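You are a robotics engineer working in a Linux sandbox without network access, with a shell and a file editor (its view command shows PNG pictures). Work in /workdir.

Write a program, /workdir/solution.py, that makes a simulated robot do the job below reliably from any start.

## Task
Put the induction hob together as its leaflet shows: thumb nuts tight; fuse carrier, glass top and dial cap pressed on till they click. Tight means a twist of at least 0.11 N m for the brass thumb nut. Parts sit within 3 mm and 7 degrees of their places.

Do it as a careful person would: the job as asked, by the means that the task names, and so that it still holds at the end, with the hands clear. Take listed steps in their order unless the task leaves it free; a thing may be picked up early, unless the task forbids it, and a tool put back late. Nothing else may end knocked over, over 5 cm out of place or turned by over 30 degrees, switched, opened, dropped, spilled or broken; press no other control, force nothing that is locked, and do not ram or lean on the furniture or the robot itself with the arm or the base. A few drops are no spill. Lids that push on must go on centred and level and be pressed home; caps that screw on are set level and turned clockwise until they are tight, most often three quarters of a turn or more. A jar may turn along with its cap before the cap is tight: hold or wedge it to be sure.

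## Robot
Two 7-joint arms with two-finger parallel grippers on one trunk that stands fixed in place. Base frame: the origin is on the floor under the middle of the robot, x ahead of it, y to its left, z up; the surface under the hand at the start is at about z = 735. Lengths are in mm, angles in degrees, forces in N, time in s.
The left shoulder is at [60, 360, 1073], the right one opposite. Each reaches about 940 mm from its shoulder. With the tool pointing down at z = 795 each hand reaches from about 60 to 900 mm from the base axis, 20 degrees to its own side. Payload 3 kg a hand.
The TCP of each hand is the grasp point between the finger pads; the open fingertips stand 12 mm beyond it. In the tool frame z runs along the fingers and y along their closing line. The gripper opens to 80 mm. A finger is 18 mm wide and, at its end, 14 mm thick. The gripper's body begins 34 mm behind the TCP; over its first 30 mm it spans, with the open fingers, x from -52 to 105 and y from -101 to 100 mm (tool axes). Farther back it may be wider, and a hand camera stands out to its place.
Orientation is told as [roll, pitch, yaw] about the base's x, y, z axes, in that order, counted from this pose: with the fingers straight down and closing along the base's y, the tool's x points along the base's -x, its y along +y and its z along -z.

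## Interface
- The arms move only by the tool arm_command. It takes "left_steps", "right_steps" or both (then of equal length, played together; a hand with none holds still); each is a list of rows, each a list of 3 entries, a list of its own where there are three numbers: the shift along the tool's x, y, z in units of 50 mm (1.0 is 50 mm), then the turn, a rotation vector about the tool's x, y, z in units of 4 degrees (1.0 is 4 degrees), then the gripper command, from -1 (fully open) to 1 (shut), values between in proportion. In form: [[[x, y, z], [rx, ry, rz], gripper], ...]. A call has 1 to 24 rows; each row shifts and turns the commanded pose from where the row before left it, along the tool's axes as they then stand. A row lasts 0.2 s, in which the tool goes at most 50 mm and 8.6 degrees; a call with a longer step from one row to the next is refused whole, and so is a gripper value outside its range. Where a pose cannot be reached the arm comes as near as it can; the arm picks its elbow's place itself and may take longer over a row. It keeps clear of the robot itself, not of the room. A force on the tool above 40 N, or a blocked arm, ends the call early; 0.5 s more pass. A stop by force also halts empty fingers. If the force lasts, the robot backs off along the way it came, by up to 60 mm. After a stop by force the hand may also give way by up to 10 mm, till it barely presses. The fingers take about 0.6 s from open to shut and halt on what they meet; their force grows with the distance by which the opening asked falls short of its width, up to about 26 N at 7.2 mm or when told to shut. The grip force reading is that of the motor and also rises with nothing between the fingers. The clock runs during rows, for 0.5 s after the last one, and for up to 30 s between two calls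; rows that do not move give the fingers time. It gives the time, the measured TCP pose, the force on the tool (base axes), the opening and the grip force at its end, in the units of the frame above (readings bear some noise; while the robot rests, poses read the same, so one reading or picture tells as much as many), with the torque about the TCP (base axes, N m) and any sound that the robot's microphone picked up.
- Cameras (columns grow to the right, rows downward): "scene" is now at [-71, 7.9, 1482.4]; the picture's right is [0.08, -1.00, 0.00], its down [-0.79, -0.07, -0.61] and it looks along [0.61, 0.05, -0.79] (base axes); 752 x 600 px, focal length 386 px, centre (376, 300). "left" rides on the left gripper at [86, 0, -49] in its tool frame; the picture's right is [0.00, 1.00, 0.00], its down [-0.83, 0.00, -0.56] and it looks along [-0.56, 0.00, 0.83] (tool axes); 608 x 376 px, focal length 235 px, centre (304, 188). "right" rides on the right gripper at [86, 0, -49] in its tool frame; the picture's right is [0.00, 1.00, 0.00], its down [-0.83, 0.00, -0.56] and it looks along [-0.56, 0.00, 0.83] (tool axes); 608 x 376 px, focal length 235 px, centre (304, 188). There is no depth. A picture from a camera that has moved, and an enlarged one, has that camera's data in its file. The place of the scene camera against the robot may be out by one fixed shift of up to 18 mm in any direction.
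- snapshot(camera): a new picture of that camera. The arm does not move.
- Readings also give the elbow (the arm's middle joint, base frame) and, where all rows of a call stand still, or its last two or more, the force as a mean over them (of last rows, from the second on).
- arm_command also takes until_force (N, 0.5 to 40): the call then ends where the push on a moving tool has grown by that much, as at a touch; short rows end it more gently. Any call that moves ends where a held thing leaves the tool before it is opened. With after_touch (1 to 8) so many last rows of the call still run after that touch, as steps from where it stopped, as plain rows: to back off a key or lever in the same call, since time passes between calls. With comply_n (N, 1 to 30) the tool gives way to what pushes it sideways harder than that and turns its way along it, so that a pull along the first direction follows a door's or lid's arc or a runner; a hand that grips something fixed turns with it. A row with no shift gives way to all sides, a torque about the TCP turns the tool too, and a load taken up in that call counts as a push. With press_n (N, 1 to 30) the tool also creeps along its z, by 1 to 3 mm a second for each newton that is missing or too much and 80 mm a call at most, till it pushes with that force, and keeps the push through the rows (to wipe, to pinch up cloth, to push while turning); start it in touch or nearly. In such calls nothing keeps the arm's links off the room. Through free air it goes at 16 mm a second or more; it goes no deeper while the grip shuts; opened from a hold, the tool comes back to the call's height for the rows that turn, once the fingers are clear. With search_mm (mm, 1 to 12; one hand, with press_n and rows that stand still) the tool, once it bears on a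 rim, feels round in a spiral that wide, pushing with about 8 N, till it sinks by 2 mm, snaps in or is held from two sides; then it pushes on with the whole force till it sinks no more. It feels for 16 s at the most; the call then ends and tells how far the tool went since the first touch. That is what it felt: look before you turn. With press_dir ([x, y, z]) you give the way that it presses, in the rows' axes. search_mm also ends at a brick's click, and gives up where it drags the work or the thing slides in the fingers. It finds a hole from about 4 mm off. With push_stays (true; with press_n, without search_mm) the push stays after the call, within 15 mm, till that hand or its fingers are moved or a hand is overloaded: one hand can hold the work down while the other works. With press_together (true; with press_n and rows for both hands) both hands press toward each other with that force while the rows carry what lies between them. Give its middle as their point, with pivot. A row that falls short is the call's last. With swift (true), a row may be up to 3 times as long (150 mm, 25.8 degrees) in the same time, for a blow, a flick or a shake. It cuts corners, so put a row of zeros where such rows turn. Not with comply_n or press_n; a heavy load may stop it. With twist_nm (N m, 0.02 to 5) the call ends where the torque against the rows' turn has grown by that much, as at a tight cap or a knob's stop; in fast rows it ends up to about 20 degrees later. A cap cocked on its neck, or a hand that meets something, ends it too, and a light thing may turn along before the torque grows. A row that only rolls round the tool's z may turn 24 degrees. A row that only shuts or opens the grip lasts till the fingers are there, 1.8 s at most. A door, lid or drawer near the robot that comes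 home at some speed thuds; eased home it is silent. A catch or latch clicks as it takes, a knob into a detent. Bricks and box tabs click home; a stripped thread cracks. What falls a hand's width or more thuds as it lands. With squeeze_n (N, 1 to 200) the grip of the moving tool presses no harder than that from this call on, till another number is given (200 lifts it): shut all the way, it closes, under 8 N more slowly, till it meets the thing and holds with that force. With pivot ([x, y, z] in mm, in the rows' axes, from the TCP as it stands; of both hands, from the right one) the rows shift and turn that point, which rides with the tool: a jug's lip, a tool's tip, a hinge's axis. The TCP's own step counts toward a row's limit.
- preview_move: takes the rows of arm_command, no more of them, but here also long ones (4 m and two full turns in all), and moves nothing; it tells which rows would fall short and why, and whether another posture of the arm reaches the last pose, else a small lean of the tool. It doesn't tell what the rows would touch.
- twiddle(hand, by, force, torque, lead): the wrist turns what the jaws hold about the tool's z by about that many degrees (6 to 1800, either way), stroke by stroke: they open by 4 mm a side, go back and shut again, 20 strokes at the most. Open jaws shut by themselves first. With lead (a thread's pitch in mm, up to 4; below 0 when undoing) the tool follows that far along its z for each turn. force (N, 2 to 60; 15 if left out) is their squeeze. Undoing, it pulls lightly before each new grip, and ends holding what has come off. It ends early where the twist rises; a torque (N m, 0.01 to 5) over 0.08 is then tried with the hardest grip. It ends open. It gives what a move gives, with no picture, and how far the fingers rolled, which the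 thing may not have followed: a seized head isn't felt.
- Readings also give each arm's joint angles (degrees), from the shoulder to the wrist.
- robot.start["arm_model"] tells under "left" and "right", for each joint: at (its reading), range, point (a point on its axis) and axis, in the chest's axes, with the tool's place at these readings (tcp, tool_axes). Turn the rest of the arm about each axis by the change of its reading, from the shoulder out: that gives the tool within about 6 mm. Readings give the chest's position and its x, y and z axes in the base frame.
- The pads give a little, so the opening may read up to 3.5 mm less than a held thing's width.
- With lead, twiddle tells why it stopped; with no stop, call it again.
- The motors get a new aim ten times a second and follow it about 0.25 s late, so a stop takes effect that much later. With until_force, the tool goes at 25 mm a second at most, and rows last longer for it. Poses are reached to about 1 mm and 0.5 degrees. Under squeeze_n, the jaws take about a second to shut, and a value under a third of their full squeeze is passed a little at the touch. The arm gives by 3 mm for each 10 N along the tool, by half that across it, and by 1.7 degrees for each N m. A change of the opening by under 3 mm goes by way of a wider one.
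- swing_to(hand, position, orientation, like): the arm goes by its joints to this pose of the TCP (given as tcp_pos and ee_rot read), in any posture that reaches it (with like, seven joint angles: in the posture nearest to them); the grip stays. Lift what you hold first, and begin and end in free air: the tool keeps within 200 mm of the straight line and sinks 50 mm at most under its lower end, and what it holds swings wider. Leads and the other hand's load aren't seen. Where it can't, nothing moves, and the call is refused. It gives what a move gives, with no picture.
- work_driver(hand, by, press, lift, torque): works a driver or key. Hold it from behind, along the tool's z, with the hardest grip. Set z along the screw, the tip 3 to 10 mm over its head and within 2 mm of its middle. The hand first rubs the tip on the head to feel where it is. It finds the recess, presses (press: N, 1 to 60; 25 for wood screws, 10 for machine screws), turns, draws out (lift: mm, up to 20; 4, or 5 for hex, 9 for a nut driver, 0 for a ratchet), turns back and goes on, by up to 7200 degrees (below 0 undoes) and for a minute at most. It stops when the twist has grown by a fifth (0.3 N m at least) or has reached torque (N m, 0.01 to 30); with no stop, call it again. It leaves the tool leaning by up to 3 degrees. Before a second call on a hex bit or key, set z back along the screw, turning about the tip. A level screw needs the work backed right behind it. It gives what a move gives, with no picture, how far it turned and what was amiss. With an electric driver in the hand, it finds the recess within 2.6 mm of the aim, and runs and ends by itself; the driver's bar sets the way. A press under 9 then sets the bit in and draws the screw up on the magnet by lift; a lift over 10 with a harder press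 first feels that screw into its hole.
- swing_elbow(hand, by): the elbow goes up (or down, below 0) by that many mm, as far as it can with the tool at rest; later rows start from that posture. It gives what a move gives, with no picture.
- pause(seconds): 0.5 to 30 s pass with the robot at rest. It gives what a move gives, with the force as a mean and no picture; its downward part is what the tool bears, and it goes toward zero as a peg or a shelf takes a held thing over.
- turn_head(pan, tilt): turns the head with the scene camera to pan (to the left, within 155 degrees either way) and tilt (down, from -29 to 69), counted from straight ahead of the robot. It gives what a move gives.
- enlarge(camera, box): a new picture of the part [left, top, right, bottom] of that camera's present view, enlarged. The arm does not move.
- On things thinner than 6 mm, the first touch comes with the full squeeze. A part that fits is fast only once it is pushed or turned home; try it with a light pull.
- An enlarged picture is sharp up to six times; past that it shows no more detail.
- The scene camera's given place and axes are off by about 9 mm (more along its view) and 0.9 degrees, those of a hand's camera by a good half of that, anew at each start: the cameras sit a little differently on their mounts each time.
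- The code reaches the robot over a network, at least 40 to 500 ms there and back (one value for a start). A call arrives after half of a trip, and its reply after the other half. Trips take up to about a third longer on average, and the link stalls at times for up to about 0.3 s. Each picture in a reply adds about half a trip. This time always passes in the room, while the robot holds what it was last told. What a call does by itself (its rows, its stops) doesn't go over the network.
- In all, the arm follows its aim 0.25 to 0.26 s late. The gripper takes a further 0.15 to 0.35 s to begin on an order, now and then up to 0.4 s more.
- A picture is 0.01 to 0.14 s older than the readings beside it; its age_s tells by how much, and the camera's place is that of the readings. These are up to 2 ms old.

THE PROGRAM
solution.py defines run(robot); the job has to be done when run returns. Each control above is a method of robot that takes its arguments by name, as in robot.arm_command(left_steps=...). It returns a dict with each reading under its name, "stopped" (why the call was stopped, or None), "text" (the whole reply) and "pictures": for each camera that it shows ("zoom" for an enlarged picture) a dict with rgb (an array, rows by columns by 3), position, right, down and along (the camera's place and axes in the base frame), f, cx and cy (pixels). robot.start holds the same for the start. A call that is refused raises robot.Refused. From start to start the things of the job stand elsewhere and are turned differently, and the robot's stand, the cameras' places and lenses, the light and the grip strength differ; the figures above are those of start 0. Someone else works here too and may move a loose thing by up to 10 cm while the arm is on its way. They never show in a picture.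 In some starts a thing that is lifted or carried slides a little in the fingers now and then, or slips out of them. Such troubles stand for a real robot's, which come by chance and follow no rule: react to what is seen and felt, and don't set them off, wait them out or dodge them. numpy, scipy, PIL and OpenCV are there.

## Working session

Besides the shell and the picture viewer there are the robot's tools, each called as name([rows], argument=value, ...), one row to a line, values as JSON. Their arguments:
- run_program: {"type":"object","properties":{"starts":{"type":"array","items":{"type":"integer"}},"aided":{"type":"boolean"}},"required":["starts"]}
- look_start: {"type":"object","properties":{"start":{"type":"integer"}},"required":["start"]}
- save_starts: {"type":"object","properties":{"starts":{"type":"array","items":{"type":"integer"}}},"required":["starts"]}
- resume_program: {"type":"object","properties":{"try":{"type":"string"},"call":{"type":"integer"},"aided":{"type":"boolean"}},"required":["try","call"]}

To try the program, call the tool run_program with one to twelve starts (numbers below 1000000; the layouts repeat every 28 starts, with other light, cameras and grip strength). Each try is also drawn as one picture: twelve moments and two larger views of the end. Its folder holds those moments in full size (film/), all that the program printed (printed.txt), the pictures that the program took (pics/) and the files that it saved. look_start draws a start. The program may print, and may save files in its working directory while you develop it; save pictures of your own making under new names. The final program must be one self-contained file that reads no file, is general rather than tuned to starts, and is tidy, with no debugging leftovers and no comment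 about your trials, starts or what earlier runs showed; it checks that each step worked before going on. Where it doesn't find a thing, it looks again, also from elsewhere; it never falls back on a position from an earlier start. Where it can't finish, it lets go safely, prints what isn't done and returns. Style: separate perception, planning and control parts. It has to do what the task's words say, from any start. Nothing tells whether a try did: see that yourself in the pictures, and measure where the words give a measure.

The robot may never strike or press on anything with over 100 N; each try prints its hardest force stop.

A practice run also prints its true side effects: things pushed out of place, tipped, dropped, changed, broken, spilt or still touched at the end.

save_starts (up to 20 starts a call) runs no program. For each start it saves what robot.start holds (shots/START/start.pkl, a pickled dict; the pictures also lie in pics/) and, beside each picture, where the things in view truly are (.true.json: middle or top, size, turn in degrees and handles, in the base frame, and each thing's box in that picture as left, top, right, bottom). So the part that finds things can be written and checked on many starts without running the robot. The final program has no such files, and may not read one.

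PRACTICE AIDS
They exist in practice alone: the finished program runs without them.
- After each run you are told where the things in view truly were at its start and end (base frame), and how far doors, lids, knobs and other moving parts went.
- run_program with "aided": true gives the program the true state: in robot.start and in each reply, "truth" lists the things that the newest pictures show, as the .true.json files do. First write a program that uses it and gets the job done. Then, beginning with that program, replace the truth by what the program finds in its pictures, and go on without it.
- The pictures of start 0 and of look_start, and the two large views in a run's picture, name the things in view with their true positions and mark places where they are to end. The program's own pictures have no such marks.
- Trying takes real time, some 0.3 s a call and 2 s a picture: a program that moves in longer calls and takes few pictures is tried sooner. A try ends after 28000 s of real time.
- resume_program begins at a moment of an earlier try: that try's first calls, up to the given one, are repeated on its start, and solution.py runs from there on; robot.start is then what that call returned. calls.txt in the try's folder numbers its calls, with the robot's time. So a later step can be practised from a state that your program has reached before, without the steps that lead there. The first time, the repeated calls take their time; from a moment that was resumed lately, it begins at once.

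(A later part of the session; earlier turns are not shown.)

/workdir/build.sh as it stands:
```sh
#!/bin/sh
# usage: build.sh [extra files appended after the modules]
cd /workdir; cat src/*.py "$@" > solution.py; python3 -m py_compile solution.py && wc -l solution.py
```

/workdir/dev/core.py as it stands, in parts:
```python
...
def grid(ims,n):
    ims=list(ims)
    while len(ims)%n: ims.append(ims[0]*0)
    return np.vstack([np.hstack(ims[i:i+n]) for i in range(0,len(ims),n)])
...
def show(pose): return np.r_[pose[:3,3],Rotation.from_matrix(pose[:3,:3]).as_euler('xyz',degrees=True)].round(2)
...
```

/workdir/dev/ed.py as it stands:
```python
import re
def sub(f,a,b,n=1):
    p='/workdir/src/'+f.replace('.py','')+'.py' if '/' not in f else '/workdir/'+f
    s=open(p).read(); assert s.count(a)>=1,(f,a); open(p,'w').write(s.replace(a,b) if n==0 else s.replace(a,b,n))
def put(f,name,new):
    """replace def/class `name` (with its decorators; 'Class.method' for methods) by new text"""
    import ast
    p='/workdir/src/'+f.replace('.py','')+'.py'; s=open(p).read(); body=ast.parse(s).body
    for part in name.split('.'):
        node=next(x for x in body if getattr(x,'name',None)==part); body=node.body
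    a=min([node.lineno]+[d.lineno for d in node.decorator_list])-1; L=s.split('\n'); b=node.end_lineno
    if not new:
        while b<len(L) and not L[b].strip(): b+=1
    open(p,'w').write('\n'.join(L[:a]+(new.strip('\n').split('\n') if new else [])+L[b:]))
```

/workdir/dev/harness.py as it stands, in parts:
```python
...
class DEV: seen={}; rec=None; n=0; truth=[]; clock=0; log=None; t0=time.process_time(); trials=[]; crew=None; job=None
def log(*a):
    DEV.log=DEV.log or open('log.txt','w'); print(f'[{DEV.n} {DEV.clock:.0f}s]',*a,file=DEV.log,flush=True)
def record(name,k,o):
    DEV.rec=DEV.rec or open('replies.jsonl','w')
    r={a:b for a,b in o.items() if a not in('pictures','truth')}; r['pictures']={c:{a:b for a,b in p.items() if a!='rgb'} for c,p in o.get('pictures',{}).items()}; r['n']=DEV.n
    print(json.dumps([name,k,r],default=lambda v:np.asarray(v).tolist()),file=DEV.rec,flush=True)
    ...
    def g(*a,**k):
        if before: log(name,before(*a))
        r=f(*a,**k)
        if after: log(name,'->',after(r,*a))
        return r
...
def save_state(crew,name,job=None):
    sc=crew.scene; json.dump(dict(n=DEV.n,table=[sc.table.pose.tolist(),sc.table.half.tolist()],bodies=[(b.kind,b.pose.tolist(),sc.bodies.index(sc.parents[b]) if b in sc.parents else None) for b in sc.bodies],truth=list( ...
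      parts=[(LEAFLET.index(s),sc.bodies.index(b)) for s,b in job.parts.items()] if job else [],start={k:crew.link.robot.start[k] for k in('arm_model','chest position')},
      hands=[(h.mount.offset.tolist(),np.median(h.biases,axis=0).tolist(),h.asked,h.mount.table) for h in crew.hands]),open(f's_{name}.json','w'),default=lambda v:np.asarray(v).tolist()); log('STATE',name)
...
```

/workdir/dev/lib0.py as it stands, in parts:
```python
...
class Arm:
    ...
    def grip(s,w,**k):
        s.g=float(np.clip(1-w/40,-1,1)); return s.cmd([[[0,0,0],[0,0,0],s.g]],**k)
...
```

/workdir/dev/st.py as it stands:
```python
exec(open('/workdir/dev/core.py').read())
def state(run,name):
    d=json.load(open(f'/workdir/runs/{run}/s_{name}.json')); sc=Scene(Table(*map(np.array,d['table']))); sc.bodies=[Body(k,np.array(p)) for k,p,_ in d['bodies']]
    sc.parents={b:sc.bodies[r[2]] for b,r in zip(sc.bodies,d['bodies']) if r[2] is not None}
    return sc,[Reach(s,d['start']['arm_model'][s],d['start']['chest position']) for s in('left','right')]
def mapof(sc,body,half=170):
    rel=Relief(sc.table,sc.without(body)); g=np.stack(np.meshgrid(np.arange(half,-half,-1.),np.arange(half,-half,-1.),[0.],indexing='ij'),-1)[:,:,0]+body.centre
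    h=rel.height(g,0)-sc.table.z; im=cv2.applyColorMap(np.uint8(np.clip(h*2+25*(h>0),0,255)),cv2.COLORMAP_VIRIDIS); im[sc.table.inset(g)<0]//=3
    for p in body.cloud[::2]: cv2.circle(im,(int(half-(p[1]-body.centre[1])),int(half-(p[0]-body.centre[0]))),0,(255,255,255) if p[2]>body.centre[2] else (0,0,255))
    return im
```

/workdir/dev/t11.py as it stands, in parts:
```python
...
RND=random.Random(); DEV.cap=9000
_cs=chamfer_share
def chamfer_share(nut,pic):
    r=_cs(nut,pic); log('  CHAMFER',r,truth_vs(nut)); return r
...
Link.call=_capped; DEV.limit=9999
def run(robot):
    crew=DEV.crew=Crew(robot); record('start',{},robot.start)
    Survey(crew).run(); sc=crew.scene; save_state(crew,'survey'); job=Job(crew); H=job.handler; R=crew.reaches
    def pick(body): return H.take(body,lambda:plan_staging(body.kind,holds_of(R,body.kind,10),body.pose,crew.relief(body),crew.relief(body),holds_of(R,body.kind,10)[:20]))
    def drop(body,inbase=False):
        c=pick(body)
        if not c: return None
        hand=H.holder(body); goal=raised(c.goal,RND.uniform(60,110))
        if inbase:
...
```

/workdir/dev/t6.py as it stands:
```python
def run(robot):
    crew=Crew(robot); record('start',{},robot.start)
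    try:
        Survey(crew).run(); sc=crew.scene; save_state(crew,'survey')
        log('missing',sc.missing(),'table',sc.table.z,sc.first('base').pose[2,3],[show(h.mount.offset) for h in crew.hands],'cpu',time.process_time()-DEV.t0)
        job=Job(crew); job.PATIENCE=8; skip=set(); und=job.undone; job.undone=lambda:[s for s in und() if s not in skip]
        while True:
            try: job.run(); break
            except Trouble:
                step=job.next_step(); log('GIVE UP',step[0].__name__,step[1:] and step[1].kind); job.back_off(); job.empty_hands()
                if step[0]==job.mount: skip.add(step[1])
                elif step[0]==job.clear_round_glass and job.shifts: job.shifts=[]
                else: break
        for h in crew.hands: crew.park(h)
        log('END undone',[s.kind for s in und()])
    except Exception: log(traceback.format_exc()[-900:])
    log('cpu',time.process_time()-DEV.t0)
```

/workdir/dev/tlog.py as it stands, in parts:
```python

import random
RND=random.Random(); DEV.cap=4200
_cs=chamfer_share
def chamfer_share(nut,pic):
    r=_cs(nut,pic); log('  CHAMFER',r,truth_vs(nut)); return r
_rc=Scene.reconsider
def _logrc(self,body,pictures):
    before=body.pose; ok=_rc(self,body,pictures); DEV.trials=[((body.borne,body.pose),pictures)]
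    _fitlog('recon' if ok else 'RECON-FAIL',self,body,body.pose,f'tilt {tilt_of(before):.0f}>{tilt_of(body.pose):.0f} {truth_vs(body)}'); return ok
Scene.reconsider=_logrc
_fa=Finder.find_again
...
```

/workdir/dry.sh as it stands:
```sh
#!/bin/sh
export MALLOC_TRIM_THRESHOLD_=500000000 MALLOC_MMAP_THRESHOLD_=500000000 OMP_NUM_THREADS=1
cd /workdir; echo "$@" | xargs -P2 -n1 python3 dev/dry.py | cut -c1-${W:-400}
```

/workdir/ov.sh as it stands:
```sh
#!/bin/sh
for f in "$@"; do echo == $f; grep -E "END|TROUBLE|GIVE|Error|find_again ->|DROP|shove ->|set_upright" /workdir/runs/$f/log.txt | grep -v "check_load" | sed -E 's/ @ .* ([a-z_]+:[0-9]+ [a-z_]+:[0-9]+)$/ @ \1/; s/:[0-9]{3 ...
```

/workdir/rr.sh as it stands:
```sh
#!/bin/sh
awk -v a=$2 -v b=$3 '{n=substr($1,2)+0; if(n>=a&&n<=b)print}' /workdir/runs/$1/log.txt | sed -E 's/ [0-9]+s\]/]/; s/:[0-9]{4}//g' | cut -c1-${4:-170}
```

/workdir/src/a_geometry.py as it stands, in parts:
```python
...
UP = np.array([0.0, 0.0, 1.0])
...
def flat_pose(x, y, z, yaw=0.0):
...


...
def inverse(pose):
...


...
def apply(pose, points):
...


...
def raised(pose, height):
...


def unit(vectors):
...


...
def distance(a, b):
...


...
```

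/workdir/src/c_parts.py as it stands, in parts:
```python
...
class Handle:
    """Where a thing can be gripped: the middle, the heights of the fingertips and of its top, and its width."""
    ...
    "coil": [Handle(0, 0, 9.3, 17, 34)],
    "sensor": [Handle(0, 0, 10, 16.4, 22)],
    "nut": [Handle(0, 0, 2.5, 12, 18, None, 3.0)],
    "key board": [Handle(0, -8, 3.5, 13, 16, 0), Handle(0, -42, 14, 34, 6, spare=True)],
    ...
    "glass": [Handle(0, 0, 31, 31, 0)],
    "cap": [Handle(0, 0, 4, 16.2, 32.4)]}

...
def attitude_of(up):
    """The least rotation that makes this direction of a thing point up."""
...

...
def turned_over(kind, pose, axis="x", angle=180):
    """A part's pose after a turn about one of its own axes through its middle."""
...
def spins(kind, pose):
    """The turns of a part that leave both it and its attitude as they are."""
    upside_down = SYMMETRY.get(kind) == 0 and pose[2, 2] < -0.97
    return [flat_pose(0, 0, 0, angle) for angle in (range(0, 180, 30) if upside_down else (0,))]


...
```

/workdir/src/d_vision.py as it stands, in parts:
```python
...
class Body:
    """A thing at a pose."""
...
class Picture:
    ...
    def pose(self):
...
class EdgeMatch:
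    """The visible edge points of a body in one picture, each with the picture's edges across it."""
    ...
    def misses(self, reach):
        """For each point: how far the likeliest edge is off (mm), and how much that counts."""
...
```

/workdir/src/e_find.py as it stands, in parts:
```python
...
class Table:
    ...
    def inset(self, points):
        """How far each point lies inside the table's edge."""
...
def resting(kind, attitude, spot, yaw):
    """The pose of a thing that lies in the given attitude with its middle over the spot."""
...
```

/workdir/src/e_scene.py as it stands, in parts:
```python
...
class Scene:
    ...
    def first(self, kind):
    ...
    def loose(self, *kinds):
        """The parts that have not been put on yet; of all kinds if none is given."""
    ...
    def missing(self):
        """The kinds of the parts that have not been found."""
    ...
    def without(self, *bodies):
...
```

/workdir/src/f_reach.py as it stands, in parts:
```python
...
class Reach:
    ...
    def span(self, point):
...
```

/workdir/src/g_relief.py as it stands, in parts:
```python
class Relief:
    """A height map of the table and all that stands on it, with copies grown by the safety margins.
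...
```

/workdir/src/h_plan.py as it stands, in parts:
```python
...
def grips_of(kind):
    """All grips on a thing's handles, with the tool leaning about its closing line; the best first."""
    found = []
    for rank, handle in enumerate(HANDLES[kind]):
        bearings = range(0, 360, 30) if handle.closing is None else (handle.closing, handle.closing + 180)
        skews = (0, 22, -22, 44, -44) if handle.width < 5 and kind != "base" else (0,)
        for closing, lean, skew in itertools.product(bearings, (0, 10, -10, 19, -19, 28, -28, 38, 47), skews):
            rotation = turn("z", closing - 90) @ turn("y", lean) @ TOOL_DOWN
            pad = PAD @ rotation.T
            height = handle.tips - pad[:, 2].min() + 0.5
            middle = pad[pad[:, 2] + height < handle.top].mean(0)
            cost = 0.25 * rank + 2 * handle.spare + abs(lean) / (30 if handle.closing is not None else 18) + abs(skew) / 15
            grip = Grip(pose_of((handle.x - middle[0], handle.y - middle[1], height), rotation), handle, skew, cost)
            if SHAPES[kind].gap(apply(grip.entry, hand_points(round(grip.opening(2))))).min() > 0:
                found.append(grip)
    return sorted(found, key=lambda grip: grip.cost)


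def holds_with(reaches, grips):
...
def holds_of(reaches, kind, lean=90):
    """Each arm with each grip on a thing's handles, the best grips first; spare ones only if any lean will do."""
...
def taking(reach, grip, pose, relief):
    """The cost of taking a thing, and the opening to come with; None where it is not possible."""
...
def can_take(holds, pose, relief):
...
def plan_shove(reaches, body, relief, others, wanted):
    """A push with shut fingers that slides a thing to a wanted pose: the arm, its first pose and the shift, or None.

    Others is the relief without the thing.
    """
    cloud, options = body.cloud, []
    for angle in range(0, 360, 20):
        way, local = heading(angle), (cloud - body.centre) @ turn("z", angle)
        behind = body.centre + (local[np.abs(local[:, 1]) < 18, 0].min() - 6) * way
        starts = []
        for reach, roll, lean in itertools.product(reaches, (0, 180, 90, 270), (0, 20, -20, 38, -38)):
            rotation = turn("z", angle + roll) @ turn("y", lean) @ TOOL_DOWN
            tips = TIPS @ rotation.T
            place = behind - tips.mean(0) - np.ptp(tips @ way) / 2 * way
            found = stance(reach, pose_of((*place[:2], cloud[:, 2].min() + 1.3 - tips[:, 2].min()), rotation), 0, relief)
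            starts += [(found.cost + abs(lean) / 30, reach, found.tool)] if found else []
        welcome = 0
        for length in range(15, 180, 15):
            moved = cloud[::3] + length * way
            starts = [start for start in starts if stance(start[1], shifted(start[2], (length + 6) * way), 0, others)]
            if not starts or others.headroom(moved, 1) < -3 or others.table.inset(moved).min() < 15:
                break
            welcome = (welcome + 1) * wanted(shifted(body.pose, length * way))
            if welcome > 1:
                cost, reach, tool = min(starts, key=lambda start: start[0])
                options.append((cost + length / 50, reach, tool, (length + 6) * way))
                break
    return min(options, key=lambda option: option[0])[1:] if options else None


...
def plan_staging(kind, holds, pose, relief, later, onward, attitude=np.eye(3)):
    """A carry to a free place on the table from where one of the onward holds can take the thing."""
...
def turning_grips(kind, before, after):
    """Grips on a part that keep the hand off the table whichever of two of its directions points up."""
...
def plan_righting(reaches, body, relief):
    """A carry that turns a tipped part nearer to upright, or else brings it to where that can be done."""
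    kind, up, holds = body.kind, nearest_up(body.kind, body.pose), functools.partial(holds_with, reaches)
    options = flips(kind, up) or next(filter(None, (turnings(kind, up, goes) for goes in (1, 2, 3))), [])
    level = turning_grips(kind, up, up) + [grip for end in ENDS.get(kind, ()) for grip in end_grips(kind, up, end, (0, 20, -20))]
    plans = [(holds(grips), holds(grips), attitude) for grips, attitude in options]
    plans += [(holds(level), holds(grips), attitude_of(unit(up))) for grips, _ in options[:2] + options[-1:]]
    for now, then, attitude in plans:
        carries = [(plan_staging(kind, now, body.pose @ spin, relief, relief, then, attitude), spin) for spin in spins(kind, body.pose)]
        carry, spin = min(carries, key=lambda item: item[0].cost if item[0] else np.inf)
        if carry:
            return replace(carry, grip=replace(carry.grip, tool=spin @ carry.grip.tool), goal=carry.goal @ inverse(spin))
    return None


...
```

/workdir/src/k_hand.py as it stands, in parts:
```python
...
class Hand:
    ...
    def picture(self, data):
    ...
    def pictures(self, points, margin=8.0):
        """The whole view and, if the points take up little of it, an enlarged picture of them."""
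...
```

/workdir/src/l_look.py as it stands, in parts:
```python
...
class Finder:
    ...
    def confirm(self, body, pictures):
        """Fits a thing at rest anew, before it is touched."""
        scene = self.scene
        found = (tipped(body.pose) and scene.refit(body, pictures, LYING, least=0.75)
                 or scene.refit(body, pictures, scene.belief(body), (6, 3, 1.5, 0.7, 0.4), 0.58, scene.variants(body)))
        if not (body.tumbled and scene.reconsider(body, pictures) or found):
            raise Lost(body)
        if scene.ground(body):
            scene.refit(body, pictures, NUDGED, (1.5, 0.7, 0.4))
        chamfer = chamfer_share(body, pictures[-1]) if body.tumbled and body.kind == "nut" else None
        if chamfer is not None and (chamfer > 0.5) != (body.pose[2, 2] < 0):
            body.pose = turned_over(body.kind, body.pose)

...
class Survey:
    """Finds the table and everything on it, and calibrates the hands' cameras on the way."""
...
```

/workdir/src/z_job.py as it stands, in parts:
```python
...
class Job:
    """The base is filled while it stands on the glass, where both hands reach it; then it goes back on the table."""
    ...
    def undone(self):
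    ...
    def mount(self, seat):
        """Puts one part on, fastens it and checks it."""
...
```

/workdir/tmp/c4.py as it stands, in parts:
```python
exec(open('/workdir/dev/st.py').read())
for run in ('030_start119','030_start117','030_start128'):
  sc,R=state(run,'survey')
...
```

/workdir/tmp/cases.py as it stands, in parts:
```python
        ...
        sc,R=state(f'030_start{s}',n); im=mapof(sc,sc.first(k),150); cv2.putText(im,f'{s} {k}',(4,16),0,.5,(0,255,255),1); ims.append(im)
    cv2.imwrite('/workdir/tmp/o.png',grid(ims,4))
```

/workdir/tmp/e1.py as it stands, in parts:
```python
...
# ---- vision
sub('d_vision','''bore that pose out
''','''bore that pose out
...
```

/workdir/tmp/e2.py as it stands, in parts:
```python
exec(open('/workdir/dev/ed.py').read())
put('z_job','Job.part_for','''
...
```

```bash
cd /workdir; cat dev/rp.py | cut -c1-260; ls runs/031_start60/pics | tail -50 | grep png | tr '\n' ' '; ./rr.sh 031_start60 262 316 | grep recog | head;  ./rr.sh 031_start62 197 256 | grep recog | head
```

```text
exec(open('/workdir/dev/core.py').read())
def records(run):
    files=sorted(glob.glob(f'/workdir/runs/{run}/pics/*.png'),key=lambda f:int(os.path.basename(f).split('_')[0])); first=[f for f in files if os.path.basename(f).startswith('000_')]; files=[f for f in files if f not in first]; out=[]
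    for line in open(f'/workdir/runs/{run}/replies.jsonl'):
        try: name,k,r=json.loads(line)
        except Exception: break
        for c,p in r['pictures'].items():
            if name=='start': p['file']=f'/workdir/runs/{run}/pics/000_{c}.png'
            elif files: p['file']=files.pop(0)
        out.append((name,k,r))
    return out
def withrgb(p): return dict(p,rgb=cv2.imread(p['file'])[...,::-1].copy())
class Run:
    def __init__(self,run,state='s_survey.json'):
        self.R=records(run); self.start=self.R[0][2]; self.mounts={c:Mount() for c in('left','right','scene')}; self.shots=[]; rd=self.start; f=f'/workdir/runs/{run}/{state}'
        for n,(name,k,r) in enumerate(self.R):
            n=r.get('n',n)
            if 'left_tcp_pos' in r: rd=r
            if name in('snapshot','enlarge') and 'file' in list(r['pictures'].values())[0]: self.shots.append((n,name,k['camera'],list(r['pictures'].values())[0],rd))
        if os.path.exists(f):
            self.state=d=json.load(open(f)); self.scene=sc=Scene(Table(*map(np.array,d['table']))); sc.bodies=[Body(k,np.array(p)) for k,p,_ in d['bodies']]
            sc.parents={b:sc.bodies[r[2]] for b,r in zip(sc.bodies,d['bodies']) if r[2] is not None}
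            for c,h in zip(('left','right'),d['hands']): self.mounts[c].offset=np.array(h[0]); self.mounts[c].bias=np.array(h[1])*(int(run[:3])>23)
            self.truth=d['truth']
        self.reaches=[Reach(s,self.start['arm_model'][s],self.start['chest position']) for s in('left','right')] if 'arm_model' in self.start else None
    def pic(self,n):
        _,name,c,p,rd=next(s for s in self.shots if s[0]==n); q=Picture(withrgb(p),self.mounts[c]); q.n=n; q.cam=c; q.stated=shifted(q.stated,getattr(self.mounts[c],'bias',0*UP))
        if c!='scene': q.screens=[Body('hand',q.stated@inverse(CAMERA_IN_TOOL),hand_shape(round(rd[c+'_gripper_width'])))]
        return q
    def snaps(self): return [s[0] for s in self.shots if s[1]=='snapshot']
    def zooms(self): return [s[0] for s in self.shots if s[1]=='enlarge']
    def true(self,kind): return [t for t in self.truth if NAMES.get(t['name'])==kind]
def draw(pic,bodies,others=None):
    im=gam(pic.rgb[...,::-1],.7).copy()
    for b in bodies:
        m=EdgeMatch(b,pic,bodies if others is None else others,1.0)
        if len(m.pixels):
            for q,o in zip(m.pixels,m.misses(.7)[1]>.14): cv2.circle(im,(int(q[0]*16),int(q[1]*16)),9,(255,255,0) if o else (255,0,255),-1,cv2.LINE_AA,4)
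    cv2.putText(im,str(getattr(pic,'n','')),(4,16),0,.55,(0,255,255),1); return im
311_left.png 313_left.png 314_zoom.png 317_left.png 318_zoom.png 320_left.png 321_zoom.png 323_left.png 324_zoom.png 326_left.png 328_left.png 330_left.png 333_left.png 337_right.png 339_right.png 341_right.png 342_zoom.png 344_right.png 345_zoom.png 348_left.png 349_zoom.png 351_left.png 352_zoom.png 354_left.png 355_zoom.png [265]   recognise bracket 1 views: 
[276]   recognise bracket 1 views: 
[279]   recognise bracket 1 views: 
[282]   recognise bracket 1 views: 
[285]   recognise bracket 1 views: 
[299]   recognise bracket 6 views: 
[302]   recognise bracket 1 views: 
[305]   recognise bracket 1 views: 
[309]   recognise bracket 1 views: 
[312]   recognise bracket 1 views: 
[200]   recognise bracket 1 views: 
[226]   recognise bracket 1 views: 
[229]   recognise bracket 1 views: 
[232]   recognise bracket 1 views: 
[235]   recognise bracket 1 views: 
[248]   recognise bracket 6 views: 
[251]   recognise bracket 1 views: 
[254]   recognise bracket 1 views: 
```

```bash
cd /workdir; cat > tmp/c5.py <<'E'
exec(open('/workdir/dev/st.py').read())
ims=[]
for run,n,k,at in (('031_start56','found211','nut',(725,209,741)),('031_start62','found154','sensor',(747,508,743))):
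    sc,R=state(run,n); b=min(sc.loose(k),key=lambda b:np.linalg.norm(b.centre-at)); ims.append(mapof(sc,b,150))
    if k=='sensor': b.pose=turned_over(k,b.pose)
    near=[o for o in sc.loose() if o is not b and distance(o.pose,b.pose)<330]
    for gone in ([],near):
        rel=Relief(sc.table,sc.without(b,*gone)); t=time.time()
        w=lambda p: can_take(holds_of(R,k),p,rel) if k=='nut' else can_take(holds_with(R,turning_grips(k,(0,0,-1),(0,0,-1))),p,rel)
        print(k,w(b.pose),sc.table.inset(b.centre),[r.span(b.centre) for r in R],plan_shove(R,b,Relief(sc.table,sc.without(*gone)),rel,w) is not None,time.time()-t)
    if k=='sensor':
        print([(g.lean,g.handle.width) for g in turning_grips(k,(0,0,-1),(0,0,-1))][:30],[can_take(holds_with(R,turning_grips(k,(0,0,-1),(0,0,-1))),b.pose@s,rel) for s in spins(k,b.pose)])
cv2.imwrite('/workdir/tmp/o.png',grid(ims,2))
E
OMP_NUM_THREADS=1 python3 tmp/c5.py
```

```text
nut False 329.6481662008007 [682.6138028249783, 875.9782744162931] False 0.3533046245574951
nut False 329.6481662008007 [682.6138028249783, 875.9782744162931] False 0.38562941551208496
sensor False 117.26198418279569 [702.786066751695, 1108.1645771882688] False 0.596489667892456
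sensor False 117.26198418279569 [702.786066751695, 1108.1645771882688] False 0.26663732528686523
[(180, np.float64(22.0)), (180, np.float64(22.0)), (180, np.float64(22.0)), (180, np.float64(22.0)), (170, np.float64(22.0)), (170, np.float64(22.0)), (170, np.float64(22.0)), (170, np.float64(22.0)), (175, np.float64(22.0)), (175, np.float64(22.0)), (175, np.float64(22.0)), (175, np.float64(22.0)), (175, np.float64(22.0)), (175, np.float64(22.0)), (175, np.float64(22.0)), (175, np.float64(22.0)), (170, np.float64(22.0)), (170, np.float64(22.0)), (170, np.float64(22.0)), (170, np.float64(22.0)), (165, np.float64(22.0)), (165, np.float64(22.0)), (165, np.float64(22.0)), (165, np.float64(22.0)), (165, np.float64(22.0)), (165, np.float64(22.0)), (165, np.float64(22.0)), (165, np.float64(22.0)), (160, np.float64(22.0)), (160, np.float64(22.0))] [False, False, False, False, False, False]
```

View /workdir/tmp/o.png

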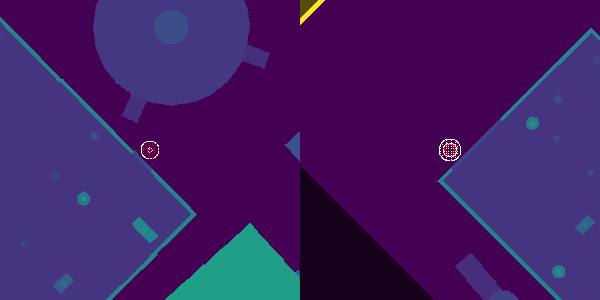

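```bash
cd /workdir; cat > tmp/e3.py <<'E'
exec(open('/workdir/dev/ed.py').read())
sub('c_parts','''"sensor": [Handle(0, 0, 10, 16.4, 22)],''','''"sensor": [Handle(0, 0, 10, 16.4, 22), Handle(0, 0, 10, 16.4, 22, spare=True)],''')
sub('c_parts','''"nut": [Handle(0, 0, 2.5, 12, 18, None, 3.0)],''','''"nut": [Handle(0, 0, 2.5, 12, 18, None, 3.0), Handle(0, 0, 2.5, 12, 18, spare=True)],''')
sub('c_parts','''"cap": [Handle(0, 0, 4, 16.2, 32.4)]}''','''"cap": [Handle(0, 0, 4, 16.2, 32.4), Handle(0, 0, 4, 16.2, 32.4, spare=True)]}''')
sub('h_plan','''        bearings = range(0, 360, 30) if handle.closing is None else (handle.closing, handle.closing + 180)
''','''        all_round = [angle for angle in range(0, 360, 10) if bool(angle % 30) == handle.spare]
        bearings = all_round if handle.closing is None else (handle.closing, handle.closing + 180)
''')
sub('c_parts','''(range(0, 180, 30) if upside_down''','''(range(0, 180, 10) if upside_down''')
sub('h_plan','''    for angle in range(0, 360, 20):
        way, local''','''    for angle in range(0, 360, 10):
        way, local''')
sub('h_plan','''        carries = [(plan_staging(kind, now, body.pose @ spin, relief, relief, then, attitude), spin) for spin in spins(kind, body.pose)]
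        carry, spin = min(carries, key=lambda item: item[0].cost if item[0] else np.inf)
        if carry:
            return replace(carry, grip=replace(carry.grip, tool=spin @ carry.grip.tool), goal=carry.goal @ inverse(spin))
''','''        takes = [(next(filter(None, (taking(*hold, body.pose @ spin, relief) for hold in now)), None), spin)
                 for spin in spins(kind, body.pose)]
        for _, spin in sorted((take for take in takes if take[0]), key=lambda take: take[0])[:3]:
            carry = plan_staging(kind, now, body.pose @ spin, relief, relief, then, attitude)
            if carry:
                return replace(carry, grip=replace(carry.grip, tool=spin @ carry.grip.tool), goal=carry.goal @ inverse(spin))
''')
put('d_vision','chamfer_share','''
def wrong_way_round(nut, picture):
    """Whether the face of a nut that the picture shows well has a chamfer where its pose has none, or the reverse."""
    facing = nut.pose[:3, 2] @ unit(picture.eye - nut.centre)
    match = EdgeMatch(Body("chamfer", nut.pose if facing < 0 else turned_over(nut.kind, nut.pose)), picture, (), 1.0)
    rim = match.local[:, 2] < 0.1
    if rim.sum() < 25 or match.scale.max() > 0.25 or abs(facing) < 0.6:
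        return False
    return ((match.misses(0.35)[1][rim] > 0.14).mean() > 0.5) != (facing < 0)
''')
sub('l_look','''        chamfer = chamfer_share(body, pictures[-1]) if body.tumbled and body.kind == "nut" else None
        if chamfer is not None and (chamfer > 0.5) != (body.pose[2, 2] < 0):
''','''        if body.tumbled and body.kind == "nut" and wrong_way_round(body, pictures[-1]):
''')
for f in('dev/tlog.py','dev/t11.py'):
    sub(f,'chamfer_share','wrong_way_round',0)
s=open('/workdir/dev/t6.py').read().split('def run(robot)')[0]
open('/workdir/dev/t12.py','w').write(s+'''_run=run; _sv=Survey.run
def _sv2(self):
    _sv(self); sc=self.crew.scene; save_state(self.crew,'survey'); log('missing',sc.missing(),'table',sc.table.z,sc.first('base').pose[2,3],[show(h.mount.offset) for h in self.crew.hands])
Survey.run=_sv2; _jr=Job.run
def _jr2(self):
    try: _jr(self)
    except Trouble: log('GIVE UP'); save_state(self.crew,'give',self); raise
    finally: log('END undone',[s.kind for s in self.undone()])
Job.run=_jr2
def run(robot):
    record('start',{},robot.start)
    try: _run(robot)
    except Exception: log('Error',traceback.format_exc()[-900:])
    log('cpu',time.process_time()-DEV.t0)
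''')
E
python3 tmp/e3.py; OMP_NUM_THREADS=1 python3 tmp/c5.py | cut -c1-150 | grep -v float64
cat > tmp/c6.py <<'E'
exec(open('/workdir/dev/st.py').read())
sc,R=state('030_start119','base'); g=sc.first('glass'); rel=Relief(sc.table,sc.without(*sc.loose())); print(apply(inverse(g.pose),sc.first('base').pose[:3,3]).round())
for name,up in (('up',(0,0,1)),('side',(0,1,0))):
  for (x,y) in ((1,0),(-1,0),(0,1),(0,-1)):
    out=[]
    for d in (4,11,20,35,60):
        p=resting('nut',attitude_of(np.array(up,float)),apply(g.pose,(x*(156+d),y*(118+d),-28)),33); w=lambda p:can_take(holds_of(R,'nut'),p,rel) if name=='up' else plan_righting(R,Body('nut',p),rel) is not None
        out.append('T' if w(p) else 's' if plan_shove(R,Body('nut',p),rel,rel,lambda p:can_take(holds_of(R,'nut',10),raised(flat_pose(*p[:2,3],735),0),rel)) else '-')
    print(name,x,y,out,round(min(r.span(p[:3,3]) for r in R)))
E
OMP_NUM_THREADS=1 timeout 200 python3 tmp/c6.py
```

```text
nut False 329.6481662008007 [682.6138028249783, 875.9782744162931] False 0.7096290588378906
nut False 329.6481662008007 [682.6138028249783, 875.9782744162931] False 0.821979284286499
sensor False 117.26198418279569 [702.786066751695, 1108.1645771882688] False 0.789689302444458
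sensor False 117.26198418279569 [702.786066751695, 1108.1645771882688] False 0.47452521324157715
[ 1. -0. 31.]
up 1 0 ['-', '-', 'T', 'T', 'T'] 395
up -1 0 ['-', '-', 'T', 'T', 'T'] 571
up 0 1 ['-', '-', 'T', '-', '-'] 617
up 0 -1 ['-', '-', 'T', 'T', 'T'] 309
side 1 0 ['-', '-', 'T', 'T', 'T'] 397
side -1 0 ['-', 's', 'T', 'T', 'T'] 566
side 0 1 ['-', '-', 'T', '-', '-'] 617
side 0 -1 ['-', '-', '-', 's', 'T'] 304
```

```bash
cd /workdir; sed -i 's/Handle(0, 0, 2.5, 12, 18, spare=True)/Handle(0, 0, 5, 12, 18, spare=True)/' src/c_parts.py; W=200 Q=1 ./dry.sh 028_start65 025_start40; ./build.sh dev/harness.py dev/t12.py dev/tlog.py; cp -r src bak/src_032
```

```text
40 OK 23s 5 coilL38@872 sensL28@865 PAIRb PAIRg
65 OK 33s 7 PAIRg PAIRg PAIRg baseR10@816 nutL28@858 PAIRb PAIRg
3459 solution.py
```

run_program(starts=[131,132,133,134,135,136,137,138,139,140], aided=false)

```text
start 131: the program ran to its end; ended at 2408 s after 1070 calls; force stops 0; side effects: none; picture: runs/032_start131/film.png
truly, at the start (base frame, mm): hob base middle [712.0, 288.0, 761.0], turned -133.0 degrees; hob fan rotor middle [753.0, 47.0, 743.0], turned 140.0 degrees; hob fan bracket middle [675.0, 479.0, 741.0], turned -138.0 degrees; air guide middle [776.0, -59.0, 748.0], turned -147.0 degrees; hob main board middle [654.0, -159.0, 746.0], turned -135.0 degrees; hob heat sink middle [671.0, -6.0, 753.0], turned -133.0 degrees; mains inlet middle [342.0, 119.0, 745.0], turned -18.0 degrees; vent grille middle [813.0, -105.0, 747.0], turned -55.0 degrees; hob coil middle [888.0, 155.0, 744.0], turned -135.0 degrees; heat sensor middle [879.0, -131.0, 743.0], turned -89.0 degrees; green key board middle [749.0, -253.0, 752.0], turned -73.0 degrees; display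 module middle [539.0, -205.0, 744.0], turned 89.0 degrees; red fuse carrier middle [480.0, -148.0, 744.0], turned 80.0 degrees; brass thumb nut middle [617.0, 406.0, 741.0], turned 126.0 degrees; brass thumb nut middle [398.0, -83.0, 741.0], turned 137.0 degrees; brass thumb nut middle [303.0, 59.0, 741.0], turned -33.0 degrees
truly, at the end (base frame, mm): hob base middle [720.0, -193.0, 761.0], turned -135.0 degrees; hob glass top middle [720.0, -193.0, 788.0], turned -136.0 degrees; hob dial cap middle [605.0, -248.0, 811.0], turned 138.0 degrees
Trying again: the nut does not come tight.
Trying again: the display does not sit right.

start 132: the program ran to its end; ended at 2154 s after 942 calls; force stops 0; side effects: none; picture: runs/032_start132/film.png
truly, at the start (base frame, mm): hob base middle [689.0, 343.0, 761.0], turned -135.0 degrees; hob fan rotor middle [826.0, 92.0, 743.0], turned -34.0 degrees; hob fan bracket middle [586.0, 457.0, 741.0], turned -139.0 degrees; air guide middle [728.0, 11.0, 748.0], turned -126.0 degrees; hob main board middle [615.0, -115.0, 746.0], turned -135.0 degrees; hob heat sink middle [739.0, 174.0, 749.0], turned -122.0 degrees; mains inlet middle [307.0, 147.0, 745.0], turned 130.0 degrees; vent grille middle [729.0, -117.0, 747.0], turned -51.0 degrees; hob coil middle [916.0, 248.0, 744.0], turned 39.0 degrees; heat sensor middle [793.0, -150.0, 743.0], turned 157.0 degrees; green key board middle [723.0, -252.0, 752.0], turned -152.0 degrees; display module middle [490.0, -122.0, 744.0], turned 30.0 degrees; red fuse carrier middle [786.0, -25.0, 744.0], turned -82.0 degrees; brass thumb nut middle [528.0, 383.0, 741.0], turned 28.0 degrees; brass thumb nut middle [482.0, 280.0, 741.0],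 turned 134.0 degrees; brass thumb nut middle [388.0, 260.0, 741.0], turned -60.0 degrees
truly, at the end (base frame, mm): hob base middle [707.0, -162.0, 761.0], turned -135.0 degrees; vent grille middle [770.0, -22.0, 759.0], turned 45.0 degrees; hob glass top middle [707.0, -162.0, 788.0], turned -135.0 degrees; hob dial cap middle [591.0, -218.0, 811.0], turned 10.0 degrees
Trying again: the bracket does not go into its seat.

start 133: the program ran to its end; ended at 1867 s after 787 calls; force stops 0; side effects: none; picture: runs/032_start133/film.png
truly, at the start (base frame, mm): hob base middle [722.0, 298.0, 761.0], turned -132.0 degrees; hob fan rotor middle [767.0, 48.0, 743.0], turned -130.0 degrees; hob fan bracket middle [660.0, 458.0, 741.0], turned -142.0 degrees; air guide middle [836.0, -105.0, 748.0], turned 57.0 degrees; hob main board middle [644.0, -165.0, 746.0], turned -135.0 degrees; hob heat sink middle [750.0, -280.0, 749.0], turned 92.0 degrees; mains inlet middle [437.0, 231.0, 745.0], turned -109.0 degrees; vent grille middle [741.0, -79.0, 747.0], turned -97.0 degrees; hob coil middle [888.0, 155.0, 744.0], turned -135.0 degrees; heat sensor middle [408.0, 173.0, 743.0], turned -114.0 degrees; green key board middle [812.0, -216.0, 752.0], turned 47.0 degrees; display module middle [807.0, -45.0, 744.0], turned -113.0 degrees; red fuse carrier middle [645.0, -259.0, 744.0], turned -177.0 degrees; brass thumb nut middle [566.0, 382.0, 741.0], turned 10.0 degrees; brass thumb nut middle [481.0, 275.0, 741.0], turned -7.0 degrees; brass thumb nut middle [533.0, 323.0, 741.0], turned -52.0 degrees
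truly, at the end (base frame, mm): hob base middle [726.0, -199.0, 761.0], turned -133.0 degrees; vent grille middle [786.0, -57.0, 759.0], turned 47.0 degrees; green key board middle [643.0, -287.0, 796.0], turned -134.0 degrees; hob glass top middle [726.0, -199.0, 788.0], turned -133.0 degrees; hob dial cap middle [612.0, -258.0, 811.0], turned 2.0 degrees

start 134: the program ran to its end; ended at 387 s after 167 calls; force stops 26, the hardest at 44 N; side effects: stand fan was pushed out of place; picture: runs/032_start134/film.png
truly, at the start (base frame, mm): hob base middle [737.0, 317.0, 761.0], turned -135.0 degrees; hob fan rotor middle [750.0, 31.0, 743.0], turned -139.0 degrees; hob fan bracket middle [644.0, 433.0, 741.0], turned -135.0 degrees; air guide middle [833.0, -212.0, 748.0], turned 52.0 degrees; hob main board middle [645.0, -188.0, 746.0], turned 47.0 degrees; hob heat sink middle [664.0, -28.0, 753.0], turned -134.0 degrees; mains inlet middle [338.0, 146.0, 745.0], turned -119.0 degrees; vent grille middle [832.0, -68.0, 747.0], turned 35.0 degrees; hob coil middle [900.0, 166.0, 744.0], turned -134.0 degrees; green key board middle [728.0, -323.0, 752.0], turned -140.0 degrees; display module middle [739.0, -116.0, 744.0], turned -76.0 degrees; red fuse carrier middle [819.0, -146.0, 744.0], turned 27.0 degrees; brass thumb nut middle [484.0, 219.0, 741.0], turned 134.0 degrees; brass thumb nut middle [549.0, 361.0, 741.0], turned -179.0 degrees; brass thumb nut middle [435.0, 226.0, 741.0], turned -5.0 degrees; hob glass top middle [492.0, 40.0, 778.0], turned -136.0 degrees
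truly, at the end (base frame, mm): hob base middle [737.0, 317.0, 761.0], turned -135.0 degrees; hob fan rotor middle [750.0, 31.0, 743.0], turned -139.0 degrees; hob fan bracket middle [644.0, 433.0, 741.0], turned -135.0 degrees; air guide middle [833.0, -212.0, 748.0], turned 52.0 degrees; hob main board middle [645.0, -188.0, 746.0], turned 47.0 degrees; hob heat sink middle [664.0, -28.0, 753.0], turned -134.0 degrees; mains inlet middle [338.0, 146.0, 745.0], turned -119.0 degrees; vent grille middle [832.0, -68.0, 747.0], turned 35.0 degrees; hob coil middle [900.0, 166.0, 744.0], turned -134.0 degrees; green key board middle [728.0, -323.0, 752.0], turned -140.0 degrees; display module middle [739.0, -116.0, 744.0], turned -76.0 degrees; red fuse carrier middle [819.0, -146.0, 744.0], turned 27.0 degrees; brass thumb nut middle [484.0, 219.0, 741.0], turned 134.0 degrees; brass thumb nut middle [549.0, 361.0, 741.0], turned -179.0 degrees; brass thumb nut middle [435.0, 226.0, 741.0], turned -5.0 degrees; hob glass top middle [492.0, 40.0, 778.0], turned -136.0 degrees
Gave up: the right hand was stopped on its way. Not done: guide, rotor, bracket, main board, fuse, sink, grille, inlet, coil, sensor, nut, nut, nut, key board, display, glass, cap

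start 135: the program ran to its end; ended at 2334 s after 1071 calls; force stops 0; side effects: none; picture: runs/032_start135/film.png
truly, at the start (base frame, mm): hob base middle [725.0, 378.0, 761.0], turned -135.0 degrees; hob fan rotor middle [767.0, 181.0, 743.0], turned -137.0 degrees; hob fan bracket middle [651.0, 506.0, 741.0], turned -136.0 degrees; air guide middle [799.0, -59.0, 748.0], turned 118.0 degrees; hob main board middle [661.0, -78.0, 746.0], turned -135.0 degrees; hob heat sink middle [676.0, 50.0, 753.0], turned -136.0 degrees; mains inlet middle [336.0, 200.0, 745.0], turned -10.0 degrees; vent grille middle [824.0, 94.0, 747.0], turned 20.0 degrees; hob coil middle [923.0, 266.0, 744.0], turned 42.0 degrees; green key board middle [725.0, -181.0, 752.0], turned -26.0 degrees; display module middle [747.0, 83.0, 744.0], turned -90.0 degrees; red fuse carrier middle [522.0, -103.0, 744.0], turned -43.0 degrees; brass thumb nut middle [474.0, 304.0, 741.0], turned -39.0 degrees; brass thumb nut middle [377.0, 269.0, 741.0], turned 150.0 degrees; hob glass top middle [489.0, 116.0, 778.0], turned -134.0 degrees; hob dial cap middle [560.0, 434.0, 743.0], turned 148.0 degrees
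truly, at the end (base frame, mm): hob base middle [735.0, -138.0, 761.0], turned -133.0 degrees; hob glass top middle [735.0, -138.0, 788.0], turned -133.0 degrees; hob dial cap middle [622.0, -198.0, 811.0], turned -106.0 degrees
Trying again: the grille has slid in the fingers.

start 136: the simulator could not run this start; take another

start 137: the simulator could not run this start; take another

start 138: the program ran to its end; ended at 2003 s after 928 calls; force stops 0; side effects: none; picture: runs/032_start138/film.png
truly, at the start (base frame, mm): hob base middle [731.0, 306.0, 761.0], turned -133.0 degrees; hob fan rotor middle [768.0, 51.0, 743.0], turned -143.0 degrees; hob fan bracket middle [620.0, 428.0, 741.0], turned -137.0 degrees; air guide middle [710.0, -310.0, 748.0], turned -2.0 degrees; hob main board middle [655.0, -154.0, 746.0], turned -134.0 degrees; hob heat sink middle [747.0, -65.0, 749.0], turned -144.0 degrees; vent grille middle [820.0, -161.0, 747.0], turned -44.0 degrees; hob coil middle [918.0, 181.0, 744.0], turned 46.0 degrees; heat sensor middle [329.0, 126.0, 743.0], turned -28.0 degrees; green key board middle [770.0, -245.0, 752.0], turned -124.0 degrees; display module middle [538.0, -220.0, 744.0], turned -123.0 degrees; red fuse carrier middle [435.0, -121.0, 744.0], turned -39.0 degrees; brass thumb nut middle [510.0, 229.0, 741.0], turned -160.0 degrees; brass thumb nut middle [557.0, 351.0, 741.0], turned -97.0 degrees; brass thumb nut middle [499.0, 315.0, 741.0], turned 14.0 degrees; hob glass top middle [511.0, 58.0, 778.0], turned -135.0 degrees
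truly, at the end (base frame, mm): hob base middle [731.0, -200.0, 761.0], turned -134.0 degrees; vent grille middle [792.0, -58.0, 759.0], turned 46.0 degrees; hob glass top middle [731.0, -200.0, 788.0], turned -134.0 degrees; hob dial cap middle [617.0, -257.0, 811.0], turned 94.0 degrees

start 139: the program ran to its end; ended at 2224 s after 1031 calls; force stops 0; side effects: none; picture: runs/032_start139/film.png
truly, at the start (base frame, mm): hob base middle [733.0, 310.0, 761.0], turned -133.0 degrees; hob fan rotor middle [779.0, 21.0, 743.0], turned -127.0 degrees; hob fan bracket middle [605.0, 397.0, 741.0], turned -134.0 degrees; air guide middle [731.0, -82.0, 748.0], turned -52.0 degrees; hob main board middle [644.0, -167.0, 746.0], turned -130.0 degrees; hob heat sink middle [871.0, -135.0, 749.0], turned -65.0 degrees; mains inlet middle [256.0, 86.0, 745.0], turned -39.0 degrees; vent grille middle [719.0, -327.0, 747.0], turned 7.0 degrees; hob coil middle [901.0, 164.0, 744.0], turned -133.0 degrees; heat sensor middle [513.0, -167.0, 743.0], turned -151.0 degrees; green key board middle [706.0, -225.0, 752.0], turned -45.0 degrees; display module middle [873.0, -270.0, 744.0], turned -17.0 degrees; red fuse carrier middle [810.0, -99.0, 744.0], turned 41.0 degrees; brass thumb nut middle [553.0, 219.0, 741.0], turned -147.0 degrees; brass thumb nut middle [325.0, 105.0, 741.0], turned -31.0 degrees; brass thumb nut middle [406.0, 215.0, 741.0], turned 165.0 degrees
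truly, at the end (base frame, mm): hob base middle [700.0, 224.0, 761.0], turned -46.0 degrees; hob glass top middle [700.0, 224.0, 788.0], turned -46.0 degrees; hob dial cap middle [754.0, 107.0, 811.0], turned 115.0 degrees

start 140: the program ran to its end; ended at 2275 s after 947 calls; force stops 0; side effects: none; picture: runs/032_start140/film.png
truly, at the start (base frame, mm): hob base middle [689.0, 343.0, 761.0], turned -135.0 degrees; hob fan rotor middle [759.0, -249.0, 743.0], turned 5.0 degrees; hob fan bracket middle [587.0, 443.0, 741.0], turned -133.0 degrees; air guide middle [765.0, 15.0, 748.0], turned -132.0 degrees; hob main board middle [635.0, -121.0, 746.0], turned -132.0 degrees; hob heat sink middle [634.0, 1.0, 753.0], turned -136.0 degrees; mains inlet middle [238.0, 104.0, 745.0], turned 27.0 degrees; vent grille middle [800.0, -57.0, 747.0], turned -177.0 degrees; hob coil middle [845.0, 197.0, 744.0], turned -134.0 degrees; green key board middle [670.0, -190.0, 752.0], turned -45.0 degrees; display module middle [724.0, 55.0, 744.0], turned 133.0 degrees; red fuse carrier middle [837.0, -155.0, 744.0], turned 79.0 degrees; brass thumb nut middle [430.0, 322.0, 741.0], turned -18.0 degrees; brass thumb nut middle [455.0, 365.0, 741.0], turned 101.0 degrees; hob glass top middle [458.0, 93.0, 778.0], turned -138.0 degrees; hob dial cap middle [322.0, 223.0, 743.0], turned -46.0 degrees
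truly, at the end (base frame, mm): hob base middle [711.0, -167.0, 761.0], turned -138.0 degrees; vent grille middle [782.0, -30.0, 759.0], turned -138.0 degrees; green key board middle [621.0, -247.0, 796.0], turned -138.0 degrees; hob glass top middle [711.0, -167.0, 788.0], turned -138.0 degrees; hob dial cap middle [593.0, -216.0, 811.0], turned 176.0 degrees
Trying again: the sensor is not where it was.
```

```bash
cd /workdir; ls -la --time-style=full-iso runs/ | grep 032 | cut -c30-120; ls runs/032_start136 runs/032_start137 2>&1 | head; free -m | head -2; df -h /workdir | tail -1; head -c 5200 runs/032_start134/log.txt | sed -E 's/:[0-9]{3,4}//g' | cut -c1-330
```

```text
096 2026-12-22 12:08:10.203205051 +0000 011_start2
096 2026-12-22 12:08:35.203205965 +0000 024_start41
096 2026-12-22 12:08:42.703206239 +0000 025_start46
096 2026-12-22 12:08:53.103206619 +0000 028_start57
096 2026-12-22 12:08:58.603206820 +0000 029_start95
096 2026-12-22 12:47:50.003292031 +0000 031_start56
288 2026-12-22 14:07:33.807466875 +0000 032_start131
288 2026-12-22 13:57:18.803444397 +0000 032_start132
096 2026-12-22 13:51:42.783432116 +0000 032_start133
096 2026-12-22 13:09:34.383339705 +0000 032_start134
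288 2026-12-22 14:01:39.455453924 +0000 032_start135
096 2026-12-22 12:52:18.551301846 +0000 032_start136
096 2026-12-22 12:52:21.447301952 +0000 032_start137
096 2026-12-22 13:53:21.843435737 +0000 032_start138
288 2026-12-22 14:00:54.835452293 +0000 032_start139
096 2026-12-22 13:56:55.815443557 +0000 032_start140
runs/032_start136:
log.txt
pics
printed.txt
replies.jsonl
solution.py

runs/032_start137:
log.txt
pics
               total        used        free      shared  buff/cache   available
Mem:            3984         334        3565          13         321        3650
/dev/vda        252G  3.6G   78G   5% /
[18 35s]   . arm_c l z 1059.3 F [0.0, -0.1, 0.5] w 79.9 stopped in row 5 (left hand): the force on the tool passed its limit at 40 N (the readings are from after the stop); the commanded pose is now the measured one stops so far: 1, the hardest at 40 N
[18 35s] TROUBLE the left hand was stopped on its way @ _sv2 run overview view travel fail
[19 38s]   . arm_c l z 1059.3 F [0.6, -1.3, -0.2] w 79.9  stops so far: 1, the hardest at 40 N
[21 40s]   . arm_c l z 1060.1 F [0.7, 0.3, 0.0] w 79.9  stops so far: 1, the hardest at 40 N
[23 43s]   . arm_c l z 1060.2 F [-0.2, -0.1, -0.4] w 79.9  stops so far: 1, the hardest at 40 N
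[25 45s]   . arm_c l z 1062.5 F [0.6, 0.3, -0.2] w 79.9  stops so far: 1, the hardest at 40 N
[27 52s]   . arm_c l z 1055.8 F [-0.5, -0.8, -0.7] w 79.9  stops so far: 1, the hardest at 40 N
[28 52s]   . arm_c l z 1056.8 F [-0.4, -0.1, -0.6] w 79.9 stopped in row 2 (left hand): the force on the tool passed its limit at 40 N (the readings are from after the stop); the commanded pose is now the measured one stops so far: 2, the hardest at 40 N
[28 52s] TROUBLE the left hand was stopped on its way @ _sv2 run overview view travel fail
[29 56s]   . arm_c l z 1058.4 F [-0.2, 0.2, 1.1] w 79.9  stops so far: 2, the hardest at 40 N
[31 57s]   . arm_c l z 1058.5 F [0.5, 0.4, -1.1] w 79.9 stopped in row 3 (left hand): the force on the tool passed its limit at 40 N (the readings are from after the stop); the commanded pose is now the measured one stops so far: 3, the hardest at 40 N
[31 57s] TROUBLE the left hand was stopped on its way @ _sv2 run overview view travel fail
[32 58s]   . arm_c l z 1059.0 F [-0.3, -0.5, -1.1] w 79.9 stopped in row 3 (left hand): the force on the tool passed its limit at 40 N (the readings are from after the stop); the commanded pose is now the measured one stops so far: 4, the hardest at 40 N
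[32 58s] TROUBLE the left hand was stopped on its way @ _sv2 run overview view travel fail
[33 59s]   . arm_c l z 1060.5 F [-2.9, 3.0, -1.2] w 79.9 stopped in row 4 (left hand): the force on the tool passed its limit at 40 N (the readings are from after the stop); the commanded pose is now the measured one stops so far: 5, the hardest at 40 N
[33 59s] TROUBLE the left hand was stopped on its way @ _sv2 run overview view travel fail
[34 60s]   . arm_c l z 1061.0 F [-0.6, -0.4, -0.9] w 79.9 stopped in row 3 (left hand): the force on the tool passed its limit at 40 N (the readings are from after the stop); the commanded pose is now the measured one stops so far: 6, the hardest at 40 N
[34 60s] TROUBLE the left hand was stopped on its way @ _sv2 run overview view travel fail
[35 62s]   . arm_c l z 1061.7 F [0.0, 0.7, -0.2] w 79.9 stopped in row 3 (left hand): the force on the tool passed its limit at 40 N (the readings are from after the stop); the commanded pose is now the measured one stops so far: 7, the hardest at 40 N
[35 62s] TROUBLE the left hand was stopped on its way @ _sv2 run overview view travel fail
[36 63s]   . arm_c l z 1062.7 F [0.9, -0.3, 0.9] w 79.9 stopped in row 3 (left hand): the force on the tool passed its limit at 40 N (the readings are from after the stop); the commanded pose is now the measured one stops so far: 8, the hardest at 40 N
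[36 63s] TROUBLE the left hand was stopped on its way @ _sv2 run overview view travel fail
[37 64s]   . arm_c l z 1062.5 F [-0.2, -0.2, 0.5] w 79.9 stopped in row 3 (left hand): the force on the tool passed its limit at 40 N (the readings are from after the stop); the commanded pose is now the measured one stops so far: 9, the hardest at 40 N
[37 64s] TROUBLE the left hand was stopped on its way @ _sv2 run overview view travel fail
[38 67s]   . arm_c l z 1062.0 F [0.7, 0.5, 0.8] w 79.9  stops so far: 9, the hardest at 40 N
[40 70s]   . arm_c l z 1061.3 F [-0.2, -0.7, 1.1] w 79.9  stops so far: 9, the hardest at 40 N
[42 72s]   . arm_c l z 1059.6 F [0.3, -1.1, -0.2] w 79.9  stops so far: 9, the hardest at 40 N
[44 77s]   . arm_c l z 1335.2 F [-0.8, -0.7, 0.2] w 79.9  stops so far: 9, the hardest at 40 N
[45 82s]   . arm_c r z 1060.2 F [-0.8, -1.1, -0.3] w 79.9  stops so far: 9, the hardest at 40 N
[47 107s]   . arm_c r z 1061.2 F [-7.0, -0.1, 1.7] w 79.9 stopped in row 20 (right hand): the force on the tool passed its limit at 40 N (the readings are from after the stop); the commanded pose is now the measured one stops so far: 10, the hardest at 40 N
[47 107s] TROUBLE the right hand was stopped on its way @ _sv2 run overview view travel fail
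[48 112s]   . arm_c r z 1064.4 F [0.0, -0.1, 1.1] w 79.9  stops so far: 10, the hardest at 40 N
[49 113s]   . arm_c r z 1060.5 F [-0.4, -0.5, 0.1] w 79.9  stops so far: 10, the hardest at 40 N
[51 116s]   . arm_c r z 1059.6 F [0.1, -0.3, 0.8] w 79.9  stops so far: 10, the hardest at 40 N
[53 120s]   . arm_c r z 1063.7 F [-3.4, 2.1, -2.0] w 79.9 stopped in row 10 (right hand): the force on the tool pa
```

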